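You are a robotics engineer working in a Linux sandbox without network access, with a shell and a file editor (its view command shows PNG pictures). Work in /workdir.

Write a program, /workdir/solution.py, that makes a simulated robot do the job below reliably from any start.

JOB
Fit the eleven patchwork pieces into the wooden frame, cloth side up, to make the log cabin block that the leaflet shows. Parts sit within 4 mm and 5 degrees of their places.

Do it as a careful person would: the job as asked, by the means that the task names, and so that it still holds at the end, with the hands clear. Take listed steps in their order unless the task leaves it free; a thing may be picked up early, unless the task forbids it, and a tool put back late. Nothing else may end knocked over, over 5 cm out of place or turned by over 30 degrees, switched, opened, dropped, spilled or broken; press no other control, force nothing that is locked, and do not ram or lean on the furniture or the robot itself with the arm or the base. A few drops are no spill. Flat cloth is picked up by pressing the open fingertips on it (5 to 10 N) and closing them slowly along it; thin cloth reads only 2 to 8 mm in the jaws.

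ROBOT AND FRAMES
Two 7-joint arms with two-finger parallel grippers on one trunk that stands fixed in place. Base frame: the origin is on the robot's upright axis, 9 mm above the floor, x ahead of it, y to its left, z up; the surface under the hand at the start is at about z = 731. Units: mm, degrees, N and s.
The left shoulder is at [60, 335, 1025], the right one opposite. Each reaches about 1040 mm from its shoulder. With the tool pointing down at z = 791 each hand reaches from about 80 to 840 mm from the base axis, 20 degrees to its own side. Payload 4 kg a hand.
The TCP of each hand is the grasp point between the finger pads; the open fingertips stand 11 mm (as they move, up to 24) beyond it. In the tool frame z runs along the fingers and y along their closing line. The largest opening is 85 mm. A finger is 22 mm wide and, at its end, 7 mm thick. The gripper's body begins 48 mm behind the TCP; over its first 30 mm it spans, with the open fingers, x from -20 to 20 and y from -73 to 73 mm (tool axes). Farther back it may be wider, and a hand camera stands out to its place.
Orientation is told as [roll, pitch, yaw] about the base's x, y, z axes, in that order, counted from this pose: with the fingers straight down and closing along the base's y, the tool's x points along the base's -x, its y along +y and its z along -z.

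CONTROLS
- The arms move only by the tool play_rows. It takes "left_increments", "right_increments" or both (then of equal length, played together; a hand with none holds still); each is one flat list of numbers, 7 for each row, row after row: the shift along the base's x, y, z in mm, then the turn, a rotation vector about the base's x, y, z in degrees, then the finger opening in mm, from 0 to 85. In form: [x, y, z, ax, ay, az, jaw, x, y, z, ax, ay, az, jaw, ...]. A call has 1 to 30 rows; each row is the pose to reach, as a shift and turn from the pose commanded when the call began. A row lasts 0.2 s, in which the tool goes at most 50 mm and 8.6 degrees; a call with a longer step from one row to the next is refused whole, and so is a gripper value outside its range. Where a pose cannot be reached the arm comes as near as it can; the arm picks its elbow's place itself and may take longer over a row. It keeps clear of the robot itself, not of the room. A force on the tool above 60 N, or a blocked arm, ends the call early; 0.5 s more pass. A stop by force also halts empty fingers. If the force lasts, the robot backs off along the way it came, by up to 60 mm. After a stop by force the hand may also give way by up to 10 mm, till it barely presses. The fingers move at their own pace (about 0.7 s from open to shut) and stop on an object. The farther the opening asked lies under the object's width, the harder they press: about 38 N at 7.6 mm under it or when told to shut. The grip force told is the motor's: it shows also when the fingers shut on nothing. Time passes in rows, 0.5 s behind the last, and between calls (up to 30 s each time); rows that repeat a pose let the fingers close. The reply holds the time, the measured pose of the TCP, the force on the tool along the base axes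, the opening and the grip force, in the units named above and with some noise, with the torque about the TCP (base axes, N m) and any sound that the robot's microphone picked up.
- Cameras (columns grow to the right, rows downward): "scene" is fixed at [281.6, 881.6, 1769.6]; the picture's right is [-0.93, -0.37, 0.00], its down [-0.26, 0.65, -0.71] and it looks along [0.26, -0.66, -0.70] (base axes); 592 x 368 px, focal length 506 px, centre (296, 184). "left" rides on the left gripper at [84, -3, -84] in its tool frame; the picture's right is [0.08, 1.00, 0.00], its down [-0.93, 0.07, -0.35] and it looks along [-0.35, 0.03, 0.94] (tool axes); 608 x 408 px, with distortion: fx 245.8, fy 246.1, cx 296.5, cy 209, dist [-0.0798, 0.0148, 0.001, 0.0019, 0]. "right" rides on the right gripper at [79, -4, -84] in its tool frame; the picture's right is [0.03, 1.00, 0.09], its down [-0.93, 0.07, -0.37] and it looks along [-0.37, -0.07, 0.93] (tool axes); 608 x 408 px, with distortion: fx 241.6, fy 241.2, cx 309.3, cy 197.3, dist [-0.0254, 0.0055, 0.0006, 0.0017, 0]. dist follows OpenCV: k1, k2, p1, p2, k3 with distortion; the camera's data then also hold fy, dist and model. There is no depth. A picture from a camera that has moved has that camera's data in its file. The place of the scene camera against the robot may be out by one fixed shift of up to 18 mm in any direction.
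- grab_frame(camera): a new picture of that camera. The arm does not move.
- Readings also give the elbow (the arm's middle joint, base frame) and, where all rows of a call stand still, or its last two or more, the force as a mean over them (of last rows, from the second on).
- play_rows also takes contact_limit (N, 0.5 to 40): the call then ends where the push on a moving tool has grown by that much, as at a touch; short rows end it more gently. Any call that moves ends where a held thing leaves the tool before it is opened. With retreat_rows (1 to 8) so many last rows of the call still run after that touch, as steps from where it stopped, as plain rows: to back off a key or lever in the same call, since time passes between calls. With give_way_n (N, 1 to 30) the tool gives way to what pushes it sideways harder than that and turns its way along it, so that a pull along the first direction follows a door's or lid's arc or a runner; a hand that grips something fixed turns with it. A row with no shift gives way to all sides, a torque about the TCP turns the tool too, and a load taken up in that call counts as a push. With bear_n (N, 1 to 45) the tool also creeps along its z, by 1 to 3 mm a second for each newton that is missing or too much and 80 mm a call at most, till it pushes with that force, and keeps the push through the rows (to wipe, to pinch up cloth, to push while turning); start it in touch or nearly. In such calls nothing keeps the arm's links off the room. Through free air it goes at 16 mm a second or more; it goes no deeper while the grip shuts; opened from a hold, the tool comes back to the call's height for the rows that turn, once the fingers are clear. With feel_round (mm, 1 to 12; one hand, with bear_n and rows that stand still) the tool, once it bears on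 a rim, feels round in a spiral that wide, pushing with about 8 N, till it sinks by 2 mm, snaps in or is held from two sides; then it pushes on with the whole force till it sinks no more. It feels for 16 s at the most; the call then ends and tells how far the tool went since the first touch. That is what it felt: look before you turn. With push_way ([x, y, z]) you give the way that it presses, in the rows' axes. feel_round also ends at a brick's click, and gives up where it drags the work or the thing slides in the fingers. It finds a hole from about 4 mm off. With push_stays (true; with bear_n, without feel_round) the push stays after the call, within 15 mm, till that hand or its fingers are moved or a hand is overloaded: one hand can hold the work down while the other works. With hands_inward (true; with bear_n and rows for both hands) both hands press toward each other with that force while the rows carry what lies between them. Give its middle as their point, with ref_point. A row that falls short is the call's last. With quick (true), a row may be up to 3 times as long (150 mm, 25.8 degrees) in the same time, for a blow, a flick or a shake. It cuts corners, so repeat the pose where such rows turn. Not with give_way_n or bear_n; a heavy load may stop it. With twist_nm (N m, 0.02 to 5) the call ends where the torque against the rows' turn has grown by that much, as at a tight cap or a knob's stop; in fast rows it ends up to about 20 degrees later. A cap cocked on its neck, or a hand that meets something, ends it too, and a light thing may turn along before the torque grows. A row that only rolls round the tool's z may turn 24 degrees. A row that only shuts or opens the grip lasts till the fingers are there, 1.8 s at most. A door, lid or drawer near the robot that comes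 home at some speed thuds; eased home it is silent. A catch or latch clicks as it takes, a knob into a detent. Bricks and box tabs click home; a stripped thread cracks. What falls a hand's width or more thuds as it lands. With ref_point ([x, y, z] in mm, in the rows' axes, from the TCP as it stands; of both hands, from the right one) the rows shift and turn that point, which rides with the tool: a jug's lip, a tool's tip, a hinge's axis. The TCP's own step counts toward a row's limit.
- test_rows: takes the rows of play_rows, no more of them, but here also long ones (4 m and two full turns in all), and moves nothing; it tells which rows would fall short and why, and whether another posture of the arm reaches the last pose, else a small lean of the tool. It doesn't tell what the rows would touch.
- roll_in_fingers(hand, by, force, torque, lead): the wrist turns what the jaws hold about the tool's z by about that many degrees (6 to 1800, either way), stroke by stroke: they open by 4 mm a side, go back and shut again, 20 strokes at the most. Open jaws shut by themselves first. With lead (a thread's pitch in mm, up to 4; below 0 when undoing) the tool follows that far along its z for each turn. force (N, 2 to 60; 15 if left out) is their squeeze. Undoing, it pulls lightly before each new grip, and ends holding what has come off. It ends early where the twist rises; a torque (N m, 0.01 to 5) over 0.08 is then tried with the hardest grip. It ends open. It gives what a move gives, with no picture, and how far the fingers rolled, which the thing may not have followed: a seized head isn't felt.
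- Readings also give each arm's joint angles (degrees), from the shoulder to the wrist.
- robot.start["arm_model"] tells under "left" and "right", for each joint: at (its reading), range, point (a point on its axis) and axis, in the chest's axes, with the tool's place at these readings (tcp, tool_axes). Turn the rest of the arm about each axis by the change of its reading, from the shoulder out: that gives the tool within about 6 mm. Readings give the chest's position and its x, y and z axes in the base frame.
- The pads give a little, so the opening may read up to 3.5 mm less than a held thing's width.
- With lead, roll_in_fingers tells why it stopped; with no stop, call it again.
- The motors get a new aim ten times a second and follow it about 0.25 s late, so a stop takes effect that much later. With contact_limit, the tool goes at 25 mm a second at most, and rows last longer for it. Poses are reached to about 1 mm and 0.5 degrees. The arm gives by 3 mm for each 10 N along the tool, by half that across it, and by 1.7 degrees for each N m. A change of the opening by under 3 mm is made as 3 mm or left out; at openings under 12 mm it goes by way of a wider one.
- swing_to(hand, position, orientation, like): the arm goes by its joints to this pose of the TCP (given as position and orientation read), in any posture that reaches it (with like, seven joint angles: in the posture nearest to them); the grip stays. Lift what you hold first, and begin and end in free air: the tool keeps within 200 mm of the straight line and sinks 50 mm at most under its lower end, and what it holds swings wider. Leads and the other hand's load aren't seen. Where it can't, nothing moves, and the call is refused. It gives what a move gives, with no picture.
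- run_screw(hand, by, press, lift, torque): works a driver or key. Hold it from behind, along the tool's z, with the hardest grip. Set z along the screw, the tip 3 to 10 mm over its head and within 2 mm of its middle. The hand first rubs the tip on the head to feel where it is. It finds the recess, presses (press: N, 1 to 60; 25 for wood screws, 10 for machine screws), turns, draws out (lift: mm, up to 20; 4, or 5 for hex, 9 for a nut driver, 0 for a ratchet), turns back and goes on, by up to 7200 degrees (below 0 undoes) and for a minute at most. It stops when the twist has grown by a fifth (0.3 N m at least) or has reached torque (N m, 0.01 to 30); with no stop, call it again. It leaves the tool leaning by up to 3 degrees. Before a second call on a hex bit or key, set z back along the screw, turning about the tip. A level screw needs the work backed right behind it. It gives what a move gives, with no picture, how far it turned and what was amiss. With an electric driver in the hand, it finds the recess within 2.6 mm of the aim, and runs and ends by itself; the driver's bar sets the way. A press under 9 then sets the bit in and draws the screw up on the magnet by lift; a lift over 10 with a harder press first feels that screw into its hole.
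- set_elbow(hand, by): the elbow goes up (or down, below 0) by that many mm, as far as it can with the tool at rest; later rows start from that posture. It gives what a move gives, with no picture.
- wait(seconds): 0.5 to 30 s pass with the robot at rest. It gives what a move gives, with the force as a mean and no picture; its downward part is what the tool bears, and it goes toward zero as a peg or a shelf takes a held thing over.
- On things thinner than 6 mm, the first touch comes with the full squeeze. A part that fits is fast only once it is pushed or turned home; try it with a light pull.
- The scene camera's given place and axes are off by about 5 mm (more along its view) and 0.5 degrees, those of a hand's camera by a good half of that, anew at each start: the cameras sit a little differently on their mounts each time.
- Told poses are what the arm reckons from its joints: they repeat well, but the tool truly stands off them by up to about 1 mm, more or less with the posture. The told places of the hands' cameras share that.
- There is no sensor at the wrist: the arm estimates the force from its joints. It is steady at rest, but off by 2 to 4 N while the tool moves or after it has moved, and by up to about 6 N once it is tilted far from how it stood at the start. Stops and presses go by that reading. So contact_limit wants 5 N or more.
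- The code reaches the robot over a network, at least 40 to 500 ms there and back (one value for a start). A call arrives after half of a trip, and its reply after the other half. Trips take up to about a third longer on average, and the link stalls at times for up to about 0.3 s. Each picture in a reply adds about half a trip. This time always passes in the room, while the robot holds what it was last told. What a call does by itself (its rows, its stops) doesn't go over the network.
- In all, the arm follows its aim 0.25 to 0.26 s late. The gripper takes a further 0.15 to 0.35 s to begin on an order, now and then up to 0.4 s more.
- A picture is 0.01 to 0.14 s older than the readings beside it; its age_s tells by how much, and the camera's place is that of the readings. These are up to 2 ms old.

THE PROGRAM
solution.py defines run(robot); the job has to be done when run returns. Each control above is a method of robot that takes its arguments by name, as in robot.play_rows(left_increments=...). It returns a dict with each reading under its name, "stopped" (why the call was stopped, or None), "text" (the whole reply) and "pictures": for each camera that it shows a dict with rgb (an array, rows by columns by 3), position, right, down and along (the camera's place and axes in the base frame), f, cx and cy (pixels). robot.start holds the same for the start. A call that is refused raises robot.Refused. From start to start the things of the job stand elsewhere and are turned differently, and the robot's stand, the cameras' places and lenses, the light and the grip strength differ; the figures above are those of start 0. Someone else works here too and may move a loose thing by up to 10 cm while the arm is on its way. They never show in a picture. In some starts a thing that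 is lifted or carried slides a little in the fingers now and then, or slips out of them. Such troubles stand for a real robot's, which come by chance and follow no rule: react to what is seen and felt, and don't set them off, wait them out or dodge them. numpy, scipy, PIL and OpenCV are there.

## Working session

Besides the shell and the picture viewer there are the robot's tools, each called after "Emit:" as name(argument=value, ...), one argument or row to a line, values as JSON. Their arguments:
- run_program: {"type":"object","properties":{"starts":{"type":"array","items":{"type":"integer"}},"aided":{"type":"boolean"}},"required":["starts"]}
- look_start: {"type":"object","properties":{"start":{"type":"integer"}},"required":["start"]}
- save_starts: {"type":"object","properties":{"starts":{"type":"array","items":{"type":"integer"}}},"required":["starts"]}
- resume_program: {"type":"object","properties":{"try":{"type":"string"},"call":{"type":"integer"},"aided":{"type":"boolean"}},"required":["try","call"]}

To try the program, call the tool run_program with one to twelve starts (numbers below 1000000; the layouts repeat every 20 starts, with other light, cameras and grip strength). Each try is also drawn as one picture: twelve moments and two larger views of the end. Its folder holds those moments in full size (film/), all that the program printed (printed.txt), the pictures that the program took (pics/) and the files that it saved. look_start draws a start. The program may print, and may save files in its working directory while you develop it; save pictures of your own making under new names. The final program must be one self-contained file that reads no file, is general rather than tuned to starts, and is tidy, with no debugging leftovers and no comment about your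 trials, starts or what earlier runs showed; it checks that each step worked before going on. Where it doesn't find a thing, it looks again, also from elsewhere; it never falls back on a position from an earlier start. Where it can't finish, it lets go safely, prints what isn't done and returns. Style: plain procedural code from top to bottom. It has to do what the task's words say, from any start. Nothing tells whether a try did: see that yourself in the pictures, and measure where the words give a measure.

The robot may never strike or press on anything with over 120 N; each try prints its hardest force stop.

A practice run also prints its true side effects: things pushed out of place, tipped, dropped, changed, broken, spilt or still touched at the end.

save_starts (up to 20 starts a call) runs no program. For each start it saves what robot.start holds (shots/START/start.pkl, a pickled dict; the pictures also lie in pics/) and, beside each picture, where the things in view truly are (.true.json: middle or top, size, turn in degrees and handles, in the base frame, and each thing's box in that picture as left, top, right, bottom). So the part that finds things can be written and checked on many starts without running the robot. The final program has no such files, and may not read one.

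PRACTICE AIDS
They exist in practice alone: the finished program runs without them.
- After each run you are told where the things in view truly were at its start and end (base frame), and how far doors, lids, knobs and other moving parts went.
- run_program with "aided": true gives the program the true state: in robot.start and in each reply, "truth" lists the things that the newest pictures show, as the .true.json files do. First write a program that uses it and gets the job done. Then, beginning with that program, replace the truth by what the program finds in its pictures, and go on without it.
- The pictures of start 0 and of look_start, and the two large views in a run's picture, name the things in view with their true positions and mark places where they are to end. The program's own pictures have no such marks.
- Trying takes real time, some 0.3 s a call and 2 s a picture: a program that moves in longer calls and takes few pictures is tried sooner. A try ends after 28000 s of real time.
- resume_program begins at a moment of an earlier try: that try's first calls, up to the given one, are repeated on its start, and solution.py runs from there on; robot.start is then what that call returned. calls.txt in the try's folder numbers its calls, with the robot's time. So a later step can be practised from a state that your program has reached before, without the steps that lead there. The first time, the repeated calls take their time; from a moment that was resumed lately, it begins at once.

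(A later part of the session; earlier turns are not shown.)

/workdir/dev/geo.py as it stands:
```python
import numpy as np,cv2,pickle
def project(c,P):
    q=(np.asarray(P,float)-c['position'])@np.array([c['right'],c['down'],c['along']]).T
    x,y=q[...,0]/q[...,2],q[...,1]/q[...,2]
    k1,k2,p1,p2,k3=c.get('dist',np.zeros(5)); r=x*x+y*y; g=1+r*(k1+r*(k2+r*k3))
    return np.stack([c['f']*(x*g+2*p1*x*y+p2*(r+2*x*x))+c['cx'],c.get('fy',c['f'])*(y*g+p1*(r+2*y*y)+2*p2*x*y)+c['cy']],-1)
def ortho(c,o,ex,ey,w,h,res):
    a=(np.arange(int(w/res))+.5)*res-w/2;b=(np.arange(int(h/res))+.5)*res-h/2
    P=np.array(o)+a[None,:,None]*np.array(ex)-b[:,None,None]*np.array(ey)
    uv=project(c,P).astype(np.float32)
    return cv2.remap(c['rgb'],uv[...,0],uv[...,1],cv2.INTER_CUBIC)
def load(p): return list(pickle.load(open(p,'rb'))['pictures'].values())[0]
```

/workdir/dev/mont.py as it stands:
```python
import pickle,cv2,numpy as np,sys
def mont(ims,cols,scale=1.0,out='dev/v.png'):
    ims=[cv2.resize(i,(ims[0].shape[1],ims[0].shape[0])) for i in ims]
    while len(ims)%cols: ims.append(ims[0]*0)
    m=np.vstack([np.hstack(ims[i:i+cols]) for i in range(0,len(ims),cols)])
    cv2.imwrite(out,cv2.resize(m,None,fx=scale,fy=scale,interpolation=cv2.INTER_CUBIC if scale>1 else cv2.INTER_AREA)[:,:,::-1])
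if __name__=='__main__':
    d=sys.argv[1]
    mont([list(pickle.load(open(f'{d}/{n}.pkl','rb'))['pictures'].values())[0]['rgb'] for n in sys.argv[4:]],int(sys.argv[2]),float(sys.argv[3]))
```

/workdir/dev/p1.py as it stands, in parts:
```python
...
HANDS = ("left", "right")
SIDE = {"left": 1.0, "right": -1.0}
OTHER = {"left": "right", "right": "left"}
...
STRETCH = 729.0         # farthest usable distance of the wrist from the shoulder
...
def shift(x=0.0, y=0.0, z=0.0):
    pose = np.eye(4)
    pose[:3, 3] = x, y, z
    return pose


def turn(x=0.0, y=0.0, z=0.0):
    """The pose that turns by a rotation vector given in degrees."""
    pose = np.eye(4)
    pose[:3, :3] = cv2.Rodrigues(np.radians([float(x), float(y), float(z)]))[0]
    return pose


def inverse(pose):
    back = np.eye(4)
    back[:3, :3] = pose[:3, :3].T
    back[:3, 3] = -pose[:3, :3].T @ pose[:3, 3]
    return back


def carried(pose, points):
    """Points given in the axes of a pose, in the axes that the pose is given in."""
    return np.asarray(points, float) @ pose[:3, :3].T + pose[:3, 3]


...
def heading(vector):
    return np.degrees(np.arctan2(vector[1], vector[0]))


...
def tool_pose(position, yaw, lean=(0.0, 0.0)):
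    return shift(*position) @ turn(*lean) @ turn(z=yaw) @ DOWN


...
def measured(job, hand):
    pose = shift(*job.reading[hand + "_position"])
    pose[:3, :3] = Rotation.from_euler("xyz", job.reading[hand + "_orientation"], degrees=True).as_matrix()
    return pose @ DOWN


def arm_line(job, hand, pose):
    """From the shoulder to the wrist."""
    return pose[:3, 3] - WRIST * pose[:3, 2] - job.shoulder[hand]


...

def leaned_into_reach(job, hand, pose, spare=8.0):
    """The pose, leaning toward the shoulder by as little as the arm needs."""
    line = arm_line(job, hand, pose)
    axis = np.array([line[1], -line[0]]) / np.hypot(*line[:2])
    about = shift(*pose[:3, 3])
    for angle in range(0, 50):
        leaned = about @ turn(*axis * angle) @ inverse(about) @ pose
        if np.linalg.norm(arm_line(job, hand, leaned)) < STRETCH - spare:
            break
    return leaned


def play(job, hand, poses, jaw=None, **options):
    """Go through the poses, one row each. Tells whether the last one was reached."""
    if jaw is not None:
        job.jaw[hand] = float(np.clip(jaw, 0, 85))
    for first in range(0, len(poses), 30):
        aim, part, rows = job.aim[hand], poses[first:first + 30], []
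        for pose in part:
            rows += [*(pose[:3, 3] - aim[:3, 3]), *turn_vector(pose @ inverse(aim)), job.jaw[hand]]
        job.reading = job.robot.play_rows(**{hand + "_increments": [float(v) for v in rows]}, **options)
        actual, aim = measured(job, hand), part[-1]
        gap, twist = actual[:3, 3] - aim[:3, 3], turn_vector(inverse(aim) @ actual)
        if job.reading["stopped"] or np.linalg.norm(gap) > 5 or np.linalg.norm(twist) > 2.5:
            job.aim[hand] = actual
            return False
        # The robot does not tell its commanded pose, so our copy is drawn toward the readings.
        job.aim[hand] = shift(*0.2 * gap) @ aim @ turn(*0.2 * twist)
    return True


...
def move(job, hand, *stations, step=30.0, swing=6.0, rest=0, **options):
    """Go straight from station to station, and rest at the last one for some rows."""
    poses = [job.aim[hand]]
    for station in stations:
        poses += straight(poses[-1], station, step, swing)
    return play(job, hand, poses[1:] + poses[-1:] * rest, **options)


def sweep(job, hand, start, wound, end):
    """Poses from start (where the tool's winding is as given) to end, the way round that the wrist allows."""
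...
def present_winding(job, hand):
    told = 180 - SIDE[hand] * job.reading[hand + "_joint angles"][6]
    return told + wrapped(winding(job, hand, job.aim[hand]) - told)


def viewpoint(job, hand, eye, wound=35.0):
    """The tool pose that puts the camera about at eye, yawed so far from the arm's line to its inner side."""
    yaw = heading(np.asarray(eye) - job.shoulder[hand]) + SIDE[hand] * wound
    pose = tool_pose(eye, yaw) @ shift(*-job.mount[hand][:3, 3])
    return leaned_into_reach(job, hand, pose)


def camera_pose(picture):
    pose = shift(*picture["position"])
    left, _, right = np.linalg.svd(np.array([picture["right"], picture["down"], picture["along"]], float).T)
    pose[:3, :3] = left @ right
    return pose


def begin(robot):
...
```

View /workdir/dev/v.png

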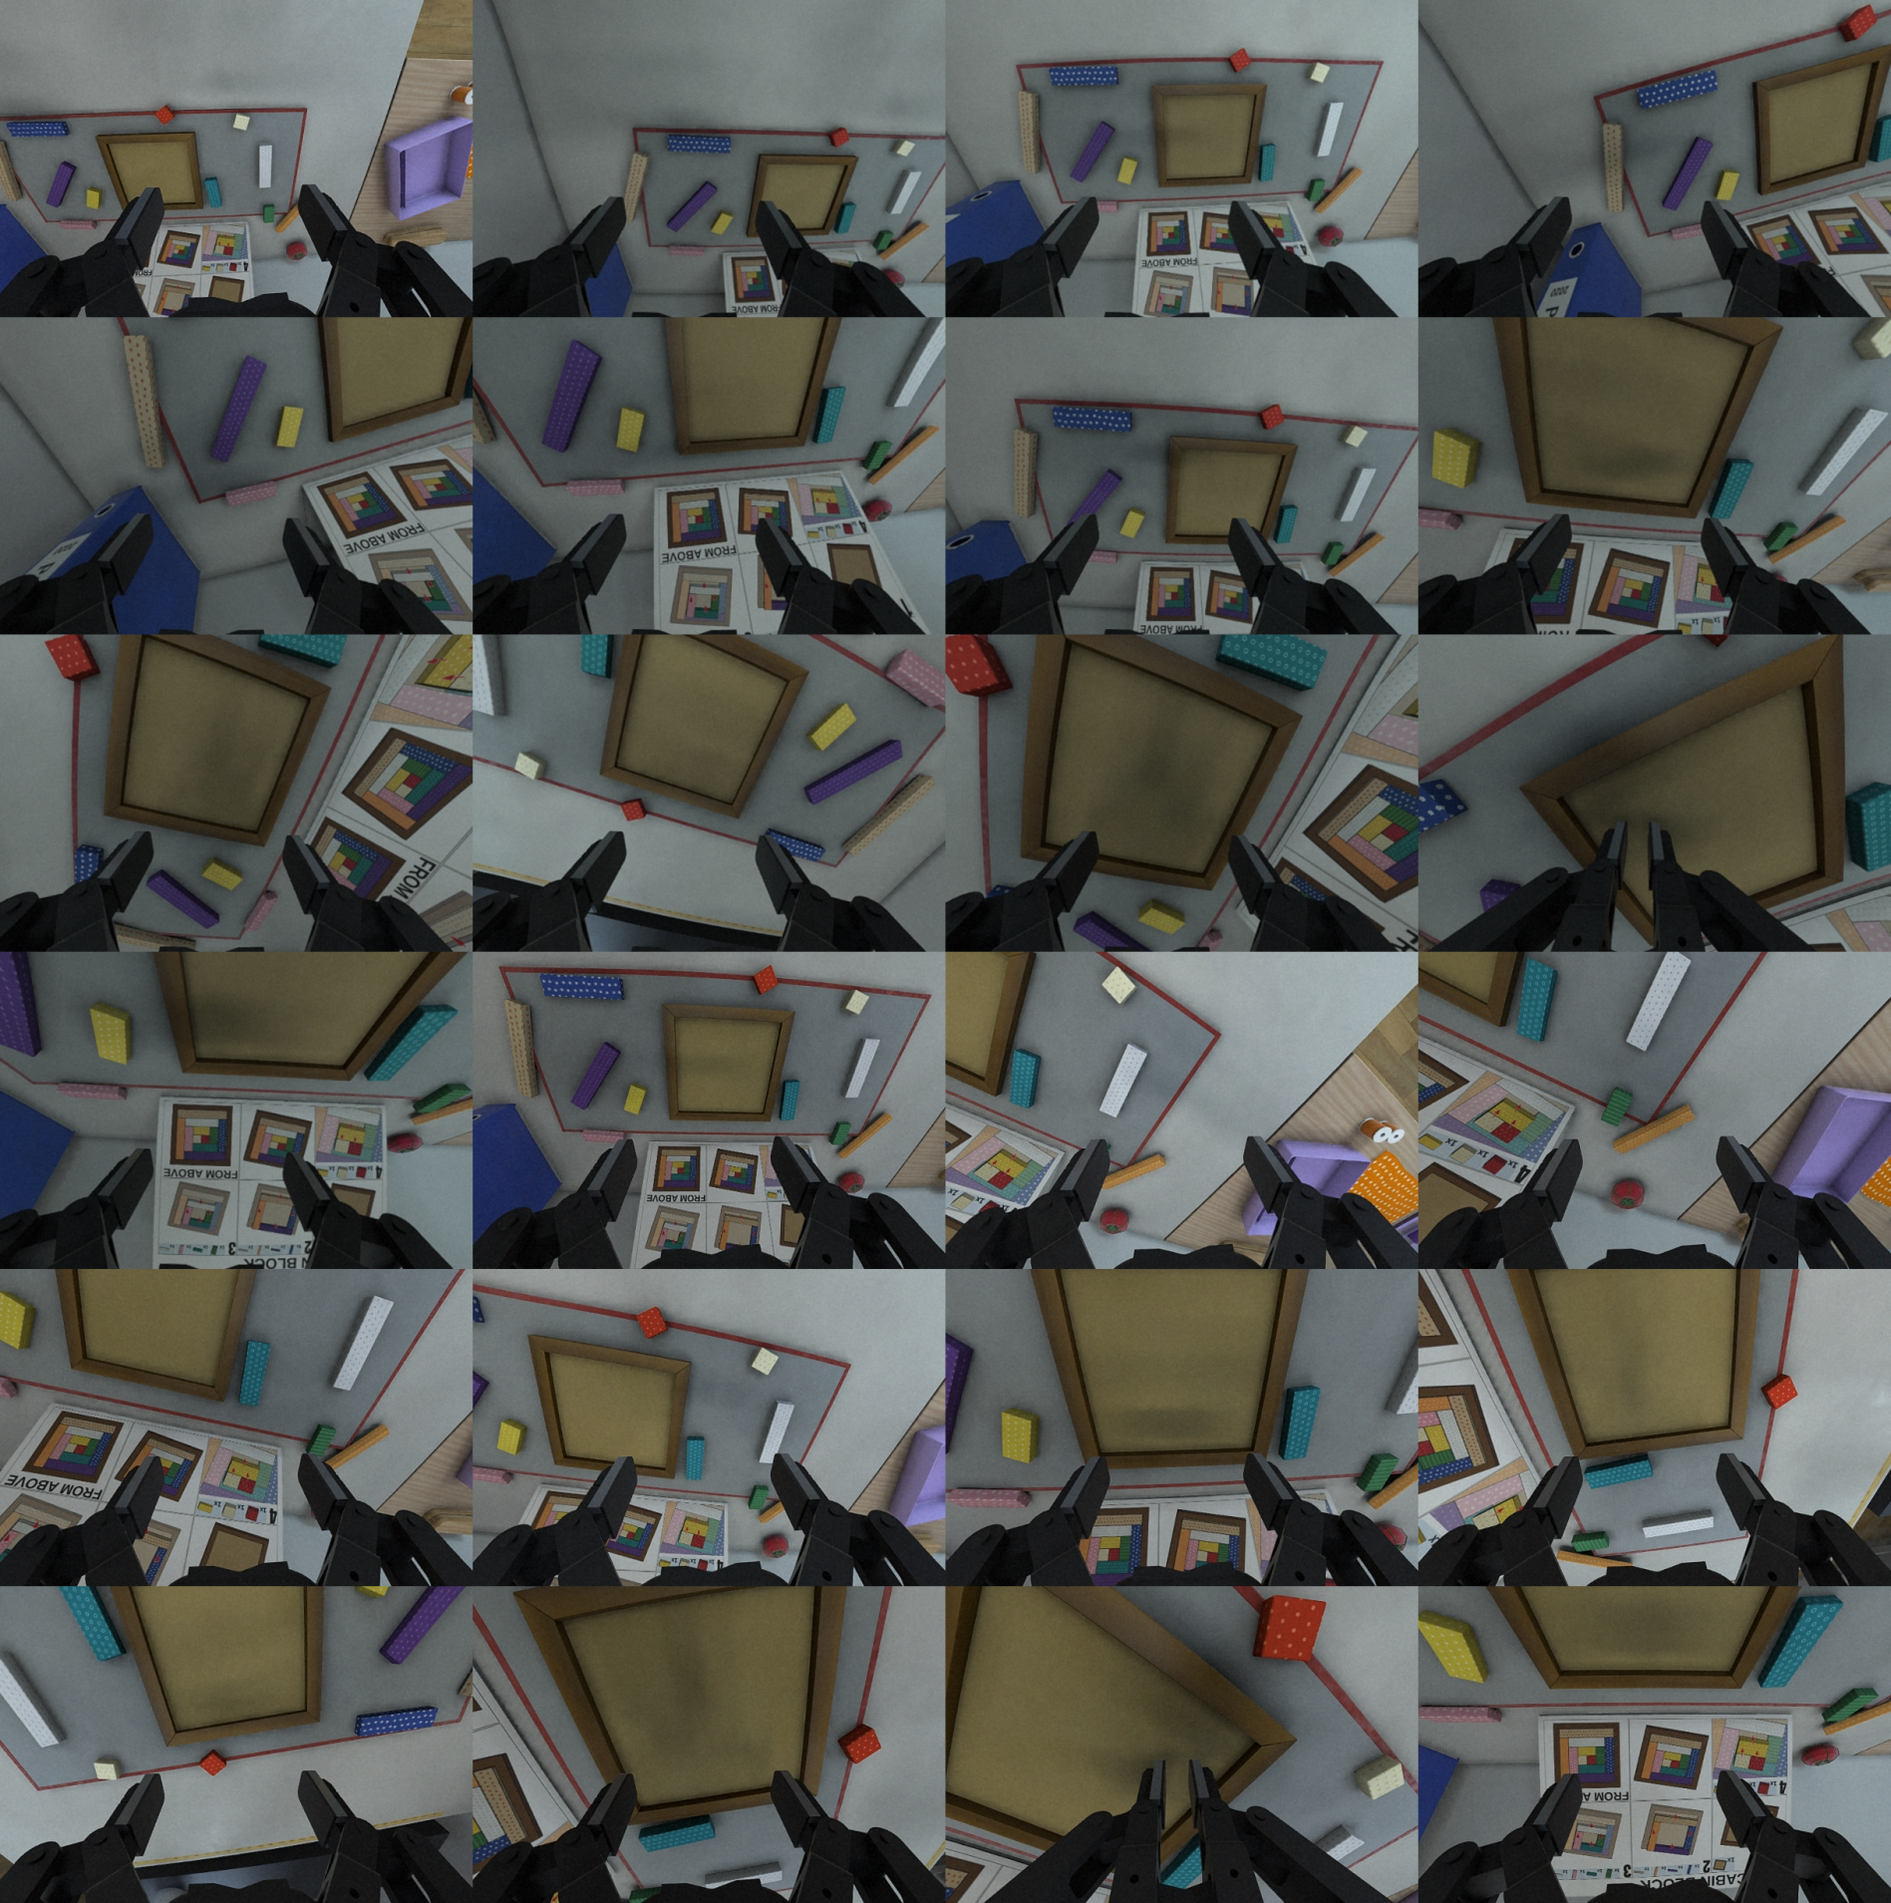

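```bash
cd /workdir && python3 - <<'E'
s=open('dev/p1.py').read()
a=s.index('def leaned_into_reach'); b=s.index('def play(')
s=s[:a]+'''def leaned_into_reach(job, hand, pose, spare=8.0, about=None, least=0):
    """The pose, leaning toward the shoulder (about the TCP or another point) as little as the arm needs."""
    line = arm_line(job, hand, pose)
    axis = np.array([line[1], -line[0]]) / np.hypot(*line[:2])
    pivot = shift(*(pose[:3, 3] if about is None else about))
    for angle in range(least, 55):
        leaned = pivot @ turn(*axis * angle) @ inverse(pivot) @ pose
        if np.linalg.norm(arm_line(job, hand, leaned)) < STRETCH - spare:
            break
    return leaned


'''+s[b:]
a=s.index('def viewpoint'); b=s.index('def camera_pose')
s=s[:a]+'''def viewpoint(job, hand, target, distance, wound=30.0, lean=0):
    """The tool pose from which the hand's camera sees a point clear of the fingers."""
    yaw = heading(np.asarray(target) - job.shoulder[hand]) + SIDE[hand] * wound
    sighted = carried(job.mount[hand], distance * np.array([0.0, -0.24, 0.97]))
    return leaned_into_reach(job, hand, tool_pose(target, yaw) @ shift(*-sighted), 10.0, target, lean)


'''+s[b:]
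open('dev/p1.py','w').write(s)
E
cat dev/p1.py > solution.py; cat >> solution.py <<'E'
import pickle
def run(robot):
    job=begin(robot); T={}; V=[]; touch={}
    def upd(r):
        for t in r['truth']: T[t['name']]=t
    upd(robot.start)
    def go(h,pose,jaw=None):
        ps=sweep(job,h,job.aim[h],present_winding(job,h),pose)
        ok=play(job,h,ps+ps[-1:],jaw=jaw)
        if not ok: print('SHORT',h,pose[:3,3].round(),job.reading[h+'_position'],job.reading[h+'_joint angles'],job.reading['stopped'])
    def snap(h,tag):
        r=robot.grab_frame(camera=h); upd(r)
        V.append(dict(hand=h,tag=tag,pic=r['pictures'][h],tool=measured(job,h),opening=job.reading[h+'_opening'],joints=job.reading[h+'_joint angles'],T=dict(T)))
    for h in HANDS:
        V.append(dict(hand=h,tag='start',pic=robot.start['pictures'][h],tool=measured(job,h),opening=85,T=dict(T)))
    park={h:tool_pose([400,SIDE[h]*400,1020],SIDE[h]*50) for h in HANDS}
    order=sorted(HANDS,key=lambda h:abs(job.aim[h][1,3]))
    for h in order:
        s=SIDE[h]
        go(OTHER[h],park[OTHER[h]])
        go(h,viewpoint(job,h,[650,s*30,750],390,20),85); snap(h,'first')
        f=T['wooden block frame']; F=shift(*f['centre'][:2],f['foot_top_z'][0])@turn(z=f['yaw']+90)
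        for t,w in (([-50,s*290,0],22),([80,s*290,0],22),([0,s*200,0],100)):
            go(h,viewpoint(job,h,carried(F,t),310,w)); snap(h,'survey')
        az=heading(F[:3,3]-job.shoulder[h])
        for w,d,l in((195,250,0),(110,240,0),(25,240,0),(25,200,20)):
            go(h,viewpoint(job,h,F[:3,3],d,w,l)); snap(h,'calib')
        p=carried(F,[-50,s*50,50]); P=leaned_into_reach(job,h,tool_pose(p,az+s*30))
        go(h,P,32); snap(h,'low')
        move(job,h,shift(z=-35)@P,step=2,contact_limit=6); touch[h]=(measured(job,h),job.reading[h+'_opening'])
        move(job,h,shift(z=90)@P,jaw=85)
        go(h,viewpoint(job,h,carried(F,[220,-110,50]),260,22,40)); snap(h,'leaf')
        for n,t in list(T.items()):
            if 'patchwork' in n and s*carried(inverse(F),t['centre'])[1]>0:
                for w,jw in ((30,85),(100,50)):
                    go(h,viewpoint(job,h,t['centre'],190,w),jw); snap(h,n.split()[0])
        move(job,h,shift(x=-100,z=80)@job.aim[h],jaw=85)
    pickle.dump(dict(T=T,V=V,touch=touch,mount=job.mount,shoulder=job.shoulder),open('data.pkl','wb'))
E
df -h /workdir | tail -1
```

```text
/dev/vda        252G  1.6G   80G   2% /
```

Emit:
run_program(
  starts=[0,21,22,23,24,27,8,30,31,14],
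  aided=true,
)

```text
start 0: the program ran to its end; ended at 172 s after 92 calls; force stops 0; side effects: none; picture: runs/005_start0/film.png
truly, at the start (base frame, mm): red patchwork square middle [557.0, 61.0, 748.0], turned 172.0 degrees; cream patchwork square middle [521.0, -110.0, 748.0], turned -38.0 degrees; yellow patchwork strip middle [805.0, -247.0, 748.0], turned -133.0 degrees; green patchwork strip middle [873.0, 243.0, 748.0], turned -72.0 degrees; teal patchwork strip middle [736.0, -294.0, 748.0], turned 160.0 degrees; pink patchwork strip middle [702.0, 116.0, 748.0], turned 179.0 degrees; white patchwork strip middle [733.0, 179.0, 748.0], turned -179.0 degrees; blue patchwork strip middle [578.0, -220.0, 748.0], turned 147.0 degrees; purple patchwork strip middle [772.0, 309.0, 748.0], turned 112.0 degrees; orange patchwork strip middle [660.0, -333.0, 748.0], turned -23.0 degrees; beige patchwork strip middle [644.0, -407.0, 748.0], turned 151.0 degrees; wooden block frame middle [687.0, -59.0, 747.0], turned -97.0 degrees; red-edged project board middle [687.0, -59.0, 736.0], turned -97.0 degrees
truly, at the end (base frame, mm): red patchwork square middle [557.0, 61.0, 748.0], turned 172.0 degrees; yellow patchwork strip middle [805.0, -247.0, 748.0], turned -133.0 degrees; green patchwork strip middle [873.0, 243.0, 748.0], turned -72.0 degrees; teal patchwork strip middle [736.0, -294.0, 748.0], turned 160.0 degrees; pink patchwork strip middle [702.0, 116.0, 748.0], turned 179.0 degrees; white patchwork strip middle [733.0, 179.0, 748.0], turned -179.0 degrees; purple patchwork strip middle [772.0, 309.0, 748.0], turned 112.0 degrees; orange patchwork strip middle [660.0, -333.0, 748.0], turned -23.0 degrees; beige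 patchwork strip middle [644.0, -407.0, 748.0], turned 151.0 degrees; pattern binder middle [865.0, -563.0, 900.0], turned -78.0 degrees

start 21: the program ran to its end; ended at 164 s after 92 calls; force stops 0; side effects: none; picture: runs/005_start21/film.png
truly, at the start (base frame, mm): red patchwork square middle [548.0, 298.0, 758.0], turned 119.0 degrees; cream patchwork square middle [505.0, -24.0, 758.0], turned -167.0 degrees; yellow patchwork strip middle [790.0, 240.0, 758.0], turned 52.0 degrees; green patchwork strip middle [639.0, -266.0, 758.0], turned -41.0 degrees; teal patchwork strip middle [709.0, 113.0, 758.0], turned 178.0 degrees; pink patchwork strip middle [766.0, -310.0, 758.0], turned -74.0 degrees; white patchwork strip middle [672.0, 172.0, 758.0], turned -173.0 degrees; blue patchwork strip middle [636.0, -421.0, 758.0], turned -143.0 degrees; purple patchwork strip middle [618.0, -320.0, 758.0], turned -20.0 degrees; orange patchwork strip middle [466.0, -189.0, 757.0], turned 129.0 degrees; beige patchwork strip middle [668.0, 318.0, 758.0], turned -122.0 degrees; wooden block frame middle [655.0, -52.0, 757.0], turned -94.0 degrees; red-edged project board middle [655.0, -52.0, 746.0], turned -94.0 degrees
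truly, at the end (base frame, mm): red patchwork square middle [548.0, 298.0, 758.0], turned 119.0 degrees; cream patchwork square middle [505.0, -24.0, 758.0], turned -167.0 degrees; yellow patchwork strip middle [790.0, 240.0, 758.0], turned 52.0 degrees; green patchwork strip middle [639.0, -266.0, 758.0], turned -41.0 degrees; teal patchwork strip middle [709.0, 113.0, 758.0], turned 178.0 degrees; pink patchwork strip middle [766.0, -310.0, 758.0], turned -74.0 degrees; white patchwork strip middle [672.0, 172.0, 758.0], turned -173.0 degrees; blue patchwork strip middle [636.0, -421.0, 758.0], turned -143.0 degrees; purple patchwork strip middle [618.0, -320.0, 758.0], turned -20.0 degrees; orange patchwork strip middle [466.0, -189.0, 757.0], turned 129.0 degrees; beige patchwork strip middle [668.0, 318.0, 758.0], turned -122.0 degrees; orange thread reel middle [476.0, 696.0, 761.0], turned -101.0 degrees; tomato pincushion middle [946.0, 414.0, 762.0]; case middle [695.0, 737.0, 768.0], turned -94.0 degrees

start 22: the program ran to its end; ended at 197 s after 93 calls; force stops 0; side effects: none; picture: runs/005_start22/film.png
truly, at the start (base frame, mm): red patchwork square middle [532.0, -345.0, 757.0], turned -137.0 degrees; cream patchwork square middle [587.0, 37.0, 757.0], turned -129.0 degrees; yellow patchwork strip middle [670.0, -286.0, 757.0], turned 22.0 degrees; green patchwork strip middle [721.0, 176.0, 757.0], turned -23.0 degrees; teal patchwork strip middle [765.0, -315.0, 757.0], turned -164.0 degrees; pink patchwork strip middle [839.0, 120.0, 757.0], turned -151.0 degrees; white patchwork strip middle [544.0, -251.0, 757.0], turned 49.0 degrees; blue patchwork strip middle [881.0, 249.0, 757.0], turned -85.0 degrees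; purple patchwork strip middle [692.0, -383.0, 757.0], turned 1.0 degrees; orange patchwork strip middle [723.0, 225.0, 757.0], turned 161.0 degrees; beige patchwork strip middle [759.0, -483.0, 756.0], turned 26.0 degrees; wooden block frame middle [718.0, -84.0, 756.0], turned -100.0 degrees
truly, at the end (base frame, mm): red patchwork square middle [532.0, -345.0, 757.0], turned -137.0 degrees; cream patchwork square middle [587.0, 37.0, 757.0], turned -129.0 degrees; yellow patchwork strip middle [670.0, -286.0, 757.0], turned 22.0 degrees; green patchwork strip middle [721.0, 176.0, 757.0], turned -23.0 degrees; teal patchwork strip middle [765.0, -315.0, 757.0], turned -164.0 degrees; pink patchwork strip middle [839.0, 120.0, 757.0], turned -151.0 degrees; white patchwork strip middle [544.0, -251.0, 757.0], turned 49.0 degrees; blue patchwork strip middle [881.0, 249.0, 757.0], turned -85.0 degrees; purple patchwork strip middle [692.0, -383.0, 757.0], turned 1.0 degrees; orange patchwork strip middle [723.0, 225.0, 757.0], turned 161.0 degrees; beige patchwork strip middle [759.0, -483.0, 756.0], turned 26.0 degrees; pattern binder middle [828.0, -627.0, 911.0], turned -91.0 degrees

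start 23: the program ran to its end; ended at 175 s after 92 calls; force stops 0; side effects: none; picture: runs/005_start23/film.png
truly, at the start (base frame, mm): red patchwork square middle [520.0, 150.0, 763.0], turned 178.0 degrees; cream patchwork square middle [504.0, -145.0, 763.0], turned -108.0 degrees; yellow patchwork strip middle [792.0, 335.0, 760.0], turned 108.0 degrees; green patchwork strip middle [678.0, -166.0, 763.0], turned -137.0 degrees; teal patchwork strip middle [765.0, 172.0, 763.0], turned 102.0 degrees; pink patchwork strip middle [777.0, -294.0, 763.0], turned 8.0 degrees; white patchwork strip middle [622.0, 244.0, 763.0], turned 45.0 degrees; blue patchwork strip middle [548.0, -238.0, 763.0], turned -173.0 degrees; purple patchwork strip middle [600.0, 359.0, 763.0], turned 5.0 degrees; orange patchwork strip middle [658.0, -273.0, 763.0], turned 14.0 degrees; beige patchwork strip middle [643.0, -340.0, 763.0], turned -176.0 degrees; wooden block frame middle [625.0, 3.0, 762.0], turned -89.0 degrees; red-edged project board middle [625.0, 3.0, 750.0], turned -89.0 degrees
truly, at the end (base frame, mm): red patchwork square middle [520.0, 150.0, 763.0], turned 178.0 degrees; cream patchwork square middle [504.0, -145.0, 763.0], turned -108.0 degrees; yellow patchwork strip middle [792.0, 335.0, 760.0], turned 108.0 degrees; green patchwork strip middle [678.0, -166.0, 763.0], turned -137.0 degrees; teal patchwork strip middle [765.0, 172.0, 763.0], turned 102.0 degrees; pink patchwork strip middle [777.0, -294.0, 763.0], turned 8.0 degrees; white patchwork strip middle [622.0, 244.0, 763.0], turned 45.0 degrees; blue patchwork strip middle [548.0, -238.0, 763.0], turned -173.0 degrees; purple patchwork strip middle [600.0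, 359.0, 763.0], turned 5.0 degrees; orange patchwork strip middle [658.0, -273.0, 763.0], turned 14.0 degrees; beige patchwork strip middle [643.0, -340.0, 763.0], turned -176.0 degrees; orange thread reel middle [395.0, 725.0, 764.0], turned -89.0 degrees; case middle [603.0, 753.0, 773.0], turned -89.0 degrees; wooden block frame middle [625.0, 3.0, 762.0], turned -89.0 degrees
SHORT left [ 632.   56. 1046.] [599.5, 106.4, 1042.4] [175.1, -58.7, 90.0, 53.3, 64.4, 106.8, 126.4] None
SHORT left [605.  -7. 916.] [605.1, 83.6, 940.8] [175.2, -65.5, 95.0, 62.0, 66.0, 96.8, -9.9] None
SHORT left [615.  25. 906.] [606.4, 82.4, 940.5] [175.3, -65.6, 95.0, 61.7, 66.2, 96.8, -8.5] None
SHORT left [646.  15. 906.] [607.9, 83.2, 939.0] [175.4, -64.0, 98.8, 61.6, 63.1, 94.6, -3.5] None
SHORT left [765. -38. 941.] [687.9, 2.5, 895.5] [175.5, -75.0, 88.3, 71.9, 91.7, 78.3, 114.6] None
SHORT left [781. 194. 868.] [779.4, 210.2, 866.1] [175.6, -78.3, 91.5, 29.2, 84.2, 93.9, 130.8] None
SHORT left [753. 204. 866.] [764.3, 209.2, 866.6] [175.1, -78.1, 91.3, 31.3, 83.7, 96.0, 94.2] None

start 24: the program ran to its end; ended at 197 s after 92 calls; force stops 0; side effects: none; picture: runs/005_start24/film.png
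truly, at the start (base frame, mm): red patchwork square middle [545.0, 295.0, 748.0], turned 126.0 degrees; cream patchwork square middle [556.0, -39.0, 746.0], turned -120.0 degrees; yellow patchwork strip middle [730.0, 429.0, 748.0], turned -63.0 degrees; green patchwork strip middle [862.0, -37.0, 748.0], turned 147.0 degrees; teal patchwork strip middle [826.0, -92.0, 748.0], turned -6.0 degrees; pink patchwork strip middle [754.0, 289.0, 748.0], turned 38.0 degrees; white patchwork strip middle [632.0, -169.0, 748.0], turned 87.0 degrees; blue patchwork strip middle [711.0, 349.0, 748.0], turned -175.0 degrees; purple patchwork strip middle [764.0, -149.0, 748.0], turned -4.0 degrees; orange patchwork strip middle [731.0, 504.0, 747.0], turned -2.0 degrees; beige patchwork strip middle [779.0, -268.0, 747.0], turned -153.0 degrees; wooden block frame middle [710.0, 113.0, 747.0], turned -82.0 degrees; red-edged project board middle [710.0, 113.0, 736.0], turned -82.0 degrees
truly, at the end (base frame, mm): red patchwork square middle [545.0, 295.0, 748.0], turned 126.0 degrees; cream patchwork square middle [556.0, -39.0, 746.0], turned -120.0 degrees; yellow patchwork strip middle [730.0, 429.0, 748.0], turned -63.0 degrees; green patchwork strip middle [862.0, -37.0, 748.0], turned 147.0 degrees; teal patchwork strip middle [826.0, -92.0, 748.0], turned -6.0 degrees; white patchwork strip middle [632.0, -169.0, 748.0], turned 87.0 degrees; blue patchwork strip middle [711.0, 349.0, 748.0], turned -175.0 degrees; purple patchwork strip middle [764.0, -149.0, 748.0], turned -4.0 degrees; orange patchwork strip middle [731.0, 504.0, 747.0], turned -2.0 degrees; beige patchwork strip middle [779.0, -268.0, 747.0], turned -153.0 degrees; case middle [601.0, 855.0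, 760.0], turned -82.0 degrees; orange thread reel middle [398.0, 802.0, 751.0], turned -82.0 degrees; tomato pincushion middle [951.0, 656.0, 753.0]

start 27: the program ran to its end; ended at 154 s after 92 calls; force stops 0; side effects: none; picture: runs/005_start27/film.png
truly, at the start (base frame, mm): red patchwork square middle [510.0, 118.0, 762.0], turned 34.0 degrees; cream patchwork square middle [526.0, 288.0, 762.0], turned -104.0 degrees; yellow patchwork strip middle [741.0, -116.0, 762.0], turned -22.0 degrees; green patchwork strip middle [813.0, 379.0, 762.0], turned 4.0 degrees; teal patchwork strip middle [728.0, 217.0, 762.0], turned -172.0 degrees; pink patchwork strip middle [848.0, -204.0, 759.0], turned 86.0 degrees; white patchwork strip middle [646.0, 353.0, 762.0], turned 4.0 degrees; blue patchwork strip middle [538.0, -179.0, 762.0], turned 90.0 degrees; purple patchwork strip middle [697.0, -194.0, 762.0], turned -37.0 degrees; orange patchwork strip middle [825.0, 459.0, 758.0], turned 151.0 degrees; beige patchwork strip middle [654.0, -325.0, 760.0], turned 163.0 degrees; wooden block frame middle [669.0, 68.0, 761.0], turned -89.0 degrees; red-edged project board middle [669.0, 68.0, 749.0], turned -89.0 degrees
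truly, at the end (base frame, mm): red patchwork square middle [510.0, 118.0, 762.0], turned 34.0 degrees; yellow patchwork strip middle [741.0, -116.0, 762.0], turned -22.0 degrees; green patchwork strip middle [813.0, 379.0, 762.0], turned 4.0 degrees; teal patchwork strip middle [728.0, 217.0, 762.0], turned -172.0 degrees; pink patchwork strip middle [848.0, -204.0, 759.0], turned 86.0 degrees; white patchwork strip middle [646.0, 353.0, 762.0], turned 4.0 degrees; blue patchwork strip middle [538.0, -179.0, 762.0], turned 90.0 degrees; purple patchwork strip middle [697.0, -194.0, 762.0], turned -37.0 degrees; orange patchwork strip middle [825.0, 459.0, 758.0], turned 151.0 degrees; beige patchwork strip middle [654.0, -325.0, 760.0], turned 163.0 degrees; tomato pincushion middle [996.0, 498.0, 765.0]; case middle [669.0, 832.0, 772.0], turned -65.0 degrees

start 8: the program ran to its end; ended at 155 s after 92 calls; force stops 0; side effects: none; picture: runs/005_start8/film.png
truly, at the start (base frame, mm): red patchwork square middle [486.0, 233.0, 753.0], turned -51.0 degrees; cream patchwork square middle [482.0, 31.0, 753.0], turned -44.0 degrees; yellow patchwork strip middle [642.0, -130.0, 753.0], turned -126.0 degrees; green patchwork strip middle [771.0, 364.0, 753.0], turned 34.0 degrees; teal patchwork strip middle [784.0, 207.0, 753.0], turned 96.0 degrees; pink patchwork strip middle [721.0, -159.0, 753.0], turned 161.0 degrees; white patchwork strip middle [506.0, -174.0, 753.0], turned 35.0 degrees; blue patchwork strip middle [661.0, 272.0, 753.0], turned -168.0 degrees; purple patchwork strip middle [664.0, -228.0, 753.0], turned -17.0 degrees; orange patchwork strip middle [655.0, 362.0, 753.0], turned 22.0 degrees; beige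 patchwork strip middle [697.0, -289.0, 753.0], turned -15.0 degrees; wooden block frame middle [643.0, 67.0, 752.0], turned -91.0 degrees; red-edged project board middle [643.0, 67.0, 740.0], turned -91.0 degrees; pattern binder middle [824.0, -450.0, 889.0], turned -88.0 degrees
truly, at the end (base frame, mm): red patchwork square middle [486.0, 233.0, 753.0], turned -51.0 degrees; cream patchwork square middle [482.0, 31.0, 753.0], turned -44.0 degrees; yellow patchwork strip middle [642.0, -130.0, 753.0], turned -126.0 degrees; green patchwork strip middle [771.0, 364.0, 753.0], turned 34.0 degrees; teal patchwork strip middle [784.0, 207.0, 753.0], turned 96.0 degrees; pink patchwork strip middle [721.0, -159.0, 753.0], turned 161.0 degrees; white patchwork strip middle [506.0, -174.0, 753.0], turned 35.0 degrees; blue patchwork strip middle [661.0, 272.0, 753.0], turned -168.0 degrees; purple patchwork strip middle [664.0, -228.0, 753.0], turned -17.0 degrees; orange patchwork strip middle [655.0, 362.0, 753.0], turned 22.0 degrees; beige patchwork strip middle [697.0, -289.0, 753.0], turned -15.0 degrees; pattern binder middle [824.0, -450.0, 889.0], turned -88.0 degrees; wooden block frame middle [643.0, 67.0, 752.0], turned -91.0 degrees; red-edged project board middle [643.0, 67.0, 740.0], turned -91.0 degrees

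start 30: the program ran to its end; ended at 182 s after 93 calls; force stops 0; side effects: none; picture: runs/005_start30/film.png
truly, at the start (base frame, mm): red patchwork square middle [551.0, 214.0, 750.0], turned -150.0 degrees; cream patchwork square middle [476.0, -146.0, 745.0], turned 84.0 degrees; yellow patchwork strip middle [686.0, 388.0, 745.0], turned 10.0 degrees; green patchwork strip middle [622.0, -190.0, 750.0], turned 49.0 degrees; teal patchwork strip middle [726.0, -233.0, 750.0], turned -25.0 degrees; pink patchwork strip middle [781.0, 173.0, 750.0], turned 134.0 degrees; white patchwork strip middle [663.0, 238.0, 750.0], turned -116.0 degrees; blue patchwork strip middle [561.0, -258.0, 750.0], turned -70.0 degrees; purple patchwork strip middle [613.0, 303.0, 750.0], turned -91.0 degrees; orange patchwork strip middle [694.0, -300.0, 750.0], turned 177.0 degrees; beige patchwork strip middle [702.0, -357.0, 750.0], turned -6.0 degrees; wooden block frame middle [648.0, -11.0, 749.0], turned -88.0 degrees; red-edged project board middle [648.0, -11.0, 738.0], turned -88.0 degrees
truly, at the end (base frame, mm): red patchwork square middle [551.0, 214.0, 750.0], turned -150.0 degrees; cream patchwork square middle [476.0, -146.0, 745.0], turned 84.0 degrees; yellow patchwork strip middle [686.0, 388.0, 745.0], turned 10.0 degrees; green patchwork strip middle [622.0, -190.0, 750.0], turned 49.0 degrees; teal patchwork strip middle [726.0, -233.0, 750.0], turned -25.0 degrees; pink patchwork strip middle [781.0, 173.0, 750.0], turned 134.0 degrees; white patchwork strip middle [663.0, 238.0, 750.0], turned -116.0 degrees; blue patchwork strip middle [561.0, -258.0, 750.0], turned -70.0 degrees; purple patchwork strip middle [613.0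, 303.0, 750.0], turned -91.0 degrees; orange patchwork strip middle [694.0, -300.0, 750.0], turned 177.0 degrees; beige patchwork strip middle [702.0, -357.0, 750.0], turned -6.0 degrees; wooden block frame middle [648.0, -11.0, 749.0], turned -88.0 degrees; red-edged project board middle [648.0, -11.0, 738.0], turned -88.0 degrees

start 31: the program ran to its end; ended at 161 s after 92 calls; force stops 0; side effects: none; picture: runs/005_start31/film.png
truly, at the start (base frame, mm): red patchwork square middle [489.0, 81.0, 757.0], turned 82.0 degrees; cream patchwork square middle [534.0, -228.0, 757.0], turned -89.0 degrees; yellow patchwork strip middle [797.0, 205.0, 756.0], turned 127.0 degrees; green patchwork strip middle [731.0, -240.0, 757.0], turned -5.0 degrees; teal patchwork strip middle [733.0, -299.0, 757.0], turned -21.0 degrees; pink patchwork strip middle [607.0, 95.0, 757.0], turned -170.0 degrees; white patchwork strip middle [631.0, 328.0, 754.0], turned -64.0 degrees; blue patchwork strip middle [512.0, -324.0, 757.0], turned 133.0 degrees; purple patchwork strip middle [577.0, 238.0, 757.0], turned 159.0 degrees; orange patchwork strip middle [684.0, -350.0, 757.0], turned -14.0 degrees; beige patchwork strip middle [660.0, -424.0, 757.0], turned -178.0 degrees; wooden block frame middle [633.0, -75.0, 756.0], turned -89.0 degrees; red-edged project board middle [633.0, -75.0, 744.0], turned -89.0 degrees
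truly, at the end (base frame, mm): red patchwork square middle [489.0, 81.0, 757.0], turned 82.0 degrees; cream patchwork square middle [534.0, -228.0, 757.0], turned -89.0 degrees; yellow patchwork strip middle [797.0, 205.0, 756.0], turned 127.0 degrees; green patchwork strip middle [731.0, -240.0, 757.0], turned -5.0 degrees; teal patchwork strip middle [733.0, -299.0, 757.0], turned -21.0 degrees; pink patchwork strip middle [607.0, 95.0, 757.0], turned -170.0 degrees; white patchwork strip middle [631.0, 328.0, 754.0], turned -64.0 degrees; blue patchwork strip middle [512.0, -324.0, 757.0], turned 133.0 degrees; purple patchwork strip middle [577.0, 238.0, 757.0], turned 159.0 degrees; orange patchwork strip middle [684.0, -350.0, 757.0], turned -14.0 degrees; beige patchwork strip middle [660.0, -424.0, 757.0], turned -178.0 degrees; wooden block frame middle [633.0, -75.0, 756.0], turned -89.0 degrees; orange thread reel middle [401.0, 646.0, 757.0], turned -89.0 degrees; red-edged project board middle [633.0, -75.0, 744.0], turned -89.0 degrees

start 14: the program ran to its end; ended at 183 s after 92 calls; force stops 0; side effects: none; picture: runs/005_start14/film.png
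truly, at the start (base frame, mm): red patchwork square middle [540.0, -85.0, 763.0], turned -142.0 degrees; cream patchwork square middle [529.0, -360.0, 763.0], turned 7.0 degrees; yellow patchwork strip middle [871.0, 123.0, 762.0], turned 1.0 degrees; green patchwork strip middle [686.0, -272.0, 763.0], turned -166.0 degrees; teal patchwork strip middle [721.0, 52.0, 763.0], turned 17.0 degrees; pink patchwork strip middle [762.0, -336.0, 763.0], turned 150.0 degrees; white patchwork strip middle [772.0, 219.0, 763.0], turned -177.0 degrees; blue patchwork strip middle [603.0, -329.0, 763.0], turned 163.0 degrees; purple patchwork strip middle [672.0, 146.0, 763.0], turned 156.0 degrees; orange patchwork strip middle [722.0, -417.0, 763.0], turned -3.0 degrees; beige patchwork strip middle [712.0, -494.0, 763.0], turned -163.0 degrees; wooden block frame middle [695.0, -119.0, 762.0], turned -92.0 degrees; red-edged project board middle [695.0, -119.0, 750.0], turned -92.0 degrees
truly, at the end (base frame, mm): red patchwork square middle [540.0, -85.0, 763.0], turned -142.0 degrees; cream patchwork square middle [529.0, -360.0, 763.0], turned 7.0 degrees; yellow patchwork strip middle [871.0, 123.0, 762.0], turned 1.0 degrees; green patchwork strip middle [686.0, -272.0, 763.0], turned -166.0 degrees; teal patchwork strip middle [721.0, 52.0, 763.0], turned 17.0 degrees; pink patchwork strip middle [762.0, -336.0, 763.0], turned 150.0 degrees; white patchwork strip middle [772.0, 219.0, 763.0], turned -177.0 degrees; blue patchwork strip middle [603.0, -329.0, 763.0], turned 163.0 degrees; purple patchwork strip middle [672.0, 146.0, 763.0], turned 156.0 degrees; orange patchwork strip middle [722.0, -417.0, 763.0], turned -3.0 degrees; beige patchwork strip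 middle [712.0, -494.0, 763.0], turned -163.0 degrees; pattern binder middle [907.0, -644.0, 915.0], turned -105.0 degrees; wooden block frame middle [695.0, -119.0, 762.0], turned -92.0 degrees
```

```bash
cd /workdir; python3 - <<'E'
import sys,pickle,glob; sys.path.insert(0,'dev')
from p1 import *
for s in range(20):
    d=pickle.load(open(f'shots/{s}/start.pkl','rb'))
    print(s,np.round(d['left_joint angles']).astype(int),np.round(d['right_joint angles']).astype(int))
for p in sorted(glob.glob('runs/005*/data.pkl')):
    d=pickle.load(open(p,'rb'));T=d['T']
    f=T['wooden block frame']; F=shift(*f['centre'][:2],f['foot_top_z'][0])@turn(z=f['yaw']+90)
    print(p[9:17],[(n[-6:],carried(inverse(F),t['centre']).round().astype(int).tolist(),[int(x) for x in t['size']],t.get('yaw',0) and t['yaw']-f['yaw']) for n,t in T.items() if n[-6:] in('eaflet','binder','ushion')],[round(t[0][2,3]-23.7-f['foot_top_z'][0]-5*f['size'][0]/234,1).item() for t in d['touch'].values()])
E
```

```text
0 [  4  33 -37  70  19  82 142] [-20  18 -57  88  15  82 143]
1 [-50  37 -90  92  37  88 139] [ 19  27 -24  81  11  74 137]
2 [ 31  23 -24  78   9  81 126] [  -6   17   36   79  -10   86 -139]
3 [  18   17   37   86  -10   81 -161] [ 35  17  -9  88   3  75 135]
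4 [-12  20 -32  84  10  79 160] [-14  20 -54  84  16  84 141]
5 [-31  40 -77  88  39  83 132] [-27  13 -56  89  10  83 151]
6 [-28  34 -70  83  31  85 139] [-10  33 -47  83  25  74 141]
7 [-34  33 -78  78  32  93 140] [-12  32 -50  81  24  78 142]
8 [-10  30 -41  86  20  72 146] [-23  36 -65  86  33  79 136]
9 [-21  31 -38  81  19  75 162] [ -9  31 -45  80  22  78 143]
10 [-26  24 -50  89  18  76 153] [  9  23 -32  80  12  80 139]
11 [-13  28 -46  81  20  79 146] [-31  30 -68  83  28  86 144]
12 [ -8  17 -22  88   6  77 165] [  7  34 -33  73  18  78 142]
13 [  25   34   56   80  -28   80 -149] [ 19  22 -21  73   8  86 141]
14 [ -4  18 -39  87  12  79 144] [-24  34 -64  85  31  80 138]
15 [-36  34 -81  79  33  94 140] [ -6  16 -40  86  11  82 146]
16 [  18   28   39   82  -18   77 -158] [ 11  23 -30  81  12  79 139]
17 [-15  31 -50  86  24  74 143] [-34  33 -75  84  32  87 140]
18 [  0  18 -35  84  10  82 145] [  40   33   66   90  -31   77 -151]
19 [-35  25 -65  84  23  86 150] [ 16  24 -25  81  10  78 140]Traceback (most recent call last):
  File "<stdin>", line 9, in <module>
KeyError: 'size'
```

```bash
cd /workdir && python3 - <<'E'
import sys,pickle,glob; sys.path.insert(0,'dev')
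from p1 import *
from geo import ortho
from mont import mont
ims=[]
for p in sorted(glob.glob('runs/005*/data.pkl')):
    d=pickle.load(open(p,'rb'));T=d['T']
    f=T['wooden block frame']; F=shift(*f['centre'][:2],f['foot_top_z'][0])@turn(z=f['yaw']+90)
    print(p[9:17],[(n[-6:],carried(inverse(F),t['centre']).round().astype(int).tolist(),[int(x) for x in t.get('size',[])],t.get('yaw',0) and t['yaw']-f['yaw']) for n,t in T.items() if n[-6:] in('eaflet','binder','ushion')],[round(t[0][2,3]-23.7-f['foot_top_z'][0]-5*f['size'][0]/234,1).item() for t in d['touch'].values()])
    for v in d['V']:
        if v['tag']=='leaf' and v['hand']=='right':
            a=np.radians(62); up=np.cos(a)*F[:3,0]+np.sin(a)*F[:3,2]
            ims.append(ortho(v['pic'],carried(F,[194,0,-9])+up*140,-F[:3,1],up,560,340,1))
mont(ims,3)
E
```

```text
start0/d [('eaflet', [291, 4, 124], [420, 193, 265], 0.0), ('ushion', [331, 505, 12], [], 0), ('binder', [238, -479, 160], [73, 273, 337], 19.0)] [-0.2, 0.0]
start14/ [('eaflet', [295, -15, 123], [420, 193, 265], 0.0), ('ushion', [342, 400, 11], [], 0), ('binder', [230, -517, 160], [74, 286, 339], -13.0)] [-1.1, -0.7]
start21/ [('eaflet', [297, -14, 124], [420, 193, 265], 1.0), ('binder', [197, -528, 149], [76, 278, 314], 7.0), ('ushion', [258, 485, 12], [], 0)] [0.2, 0.3]
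start22/ [('eaflet', [277, 18, 123], [420, 193, 265], -1.0), ('ushion', [353, 448, 10], [], 0), ('binder', [203, -516, 162], [83, 274, 343], 9.0)] [-0.8, -0.9]
start23/ [('eaflet', [293, -30, 123], [420, 193, 265], 0.0), ('binder', [225, -513, 155], [74, 274, 328], 1.0), ('ushion', [294, 432, 11], [], 0)] [-0.6, -0.4]
start24/ [('binder', [239, -523, 155], [80, 301, 328], -12.0), ('eaflet', [282, 56, 123], [420, 193, 265], 0.0), ('ushion', [314, 504, 12], [], 0)] [-0.0, -0.1]
start27/ [('eaflet', [287, 39, 123], [420, 193, 265], 0.0), ('binder', [232, -500, 160], [72, 270, 339], 4.0), ('ushion', [334, 424, 11], [], 0)] [0.2, -0.9]
start30/ [('eaflet', [297, -47, 124], [420, 193, 265], 1.0), ('binder', [221, -533, 161], [78, 271, 340], -7.0), ('ushion', [334, 419, 11], [], 0)] [0.4, -1.4]
start31/ [('eaflet', [290, -38, 124], [420, 193, 265], -3.0), ('binder', [247, -539, 143], [80, 297, 303], 0.0), ('ushion', [279, 403, 12], [], 0)] [0.1, 0.4]
start8/d [('binder', [190, -514, 144], [77, 305, 306], 3.0), ('eaflet', [294, 5, 124], [420, 193, 265], 1.0), ('ushion', [274, 455, 13], [], 0)] [-0.2, -0.1]
```

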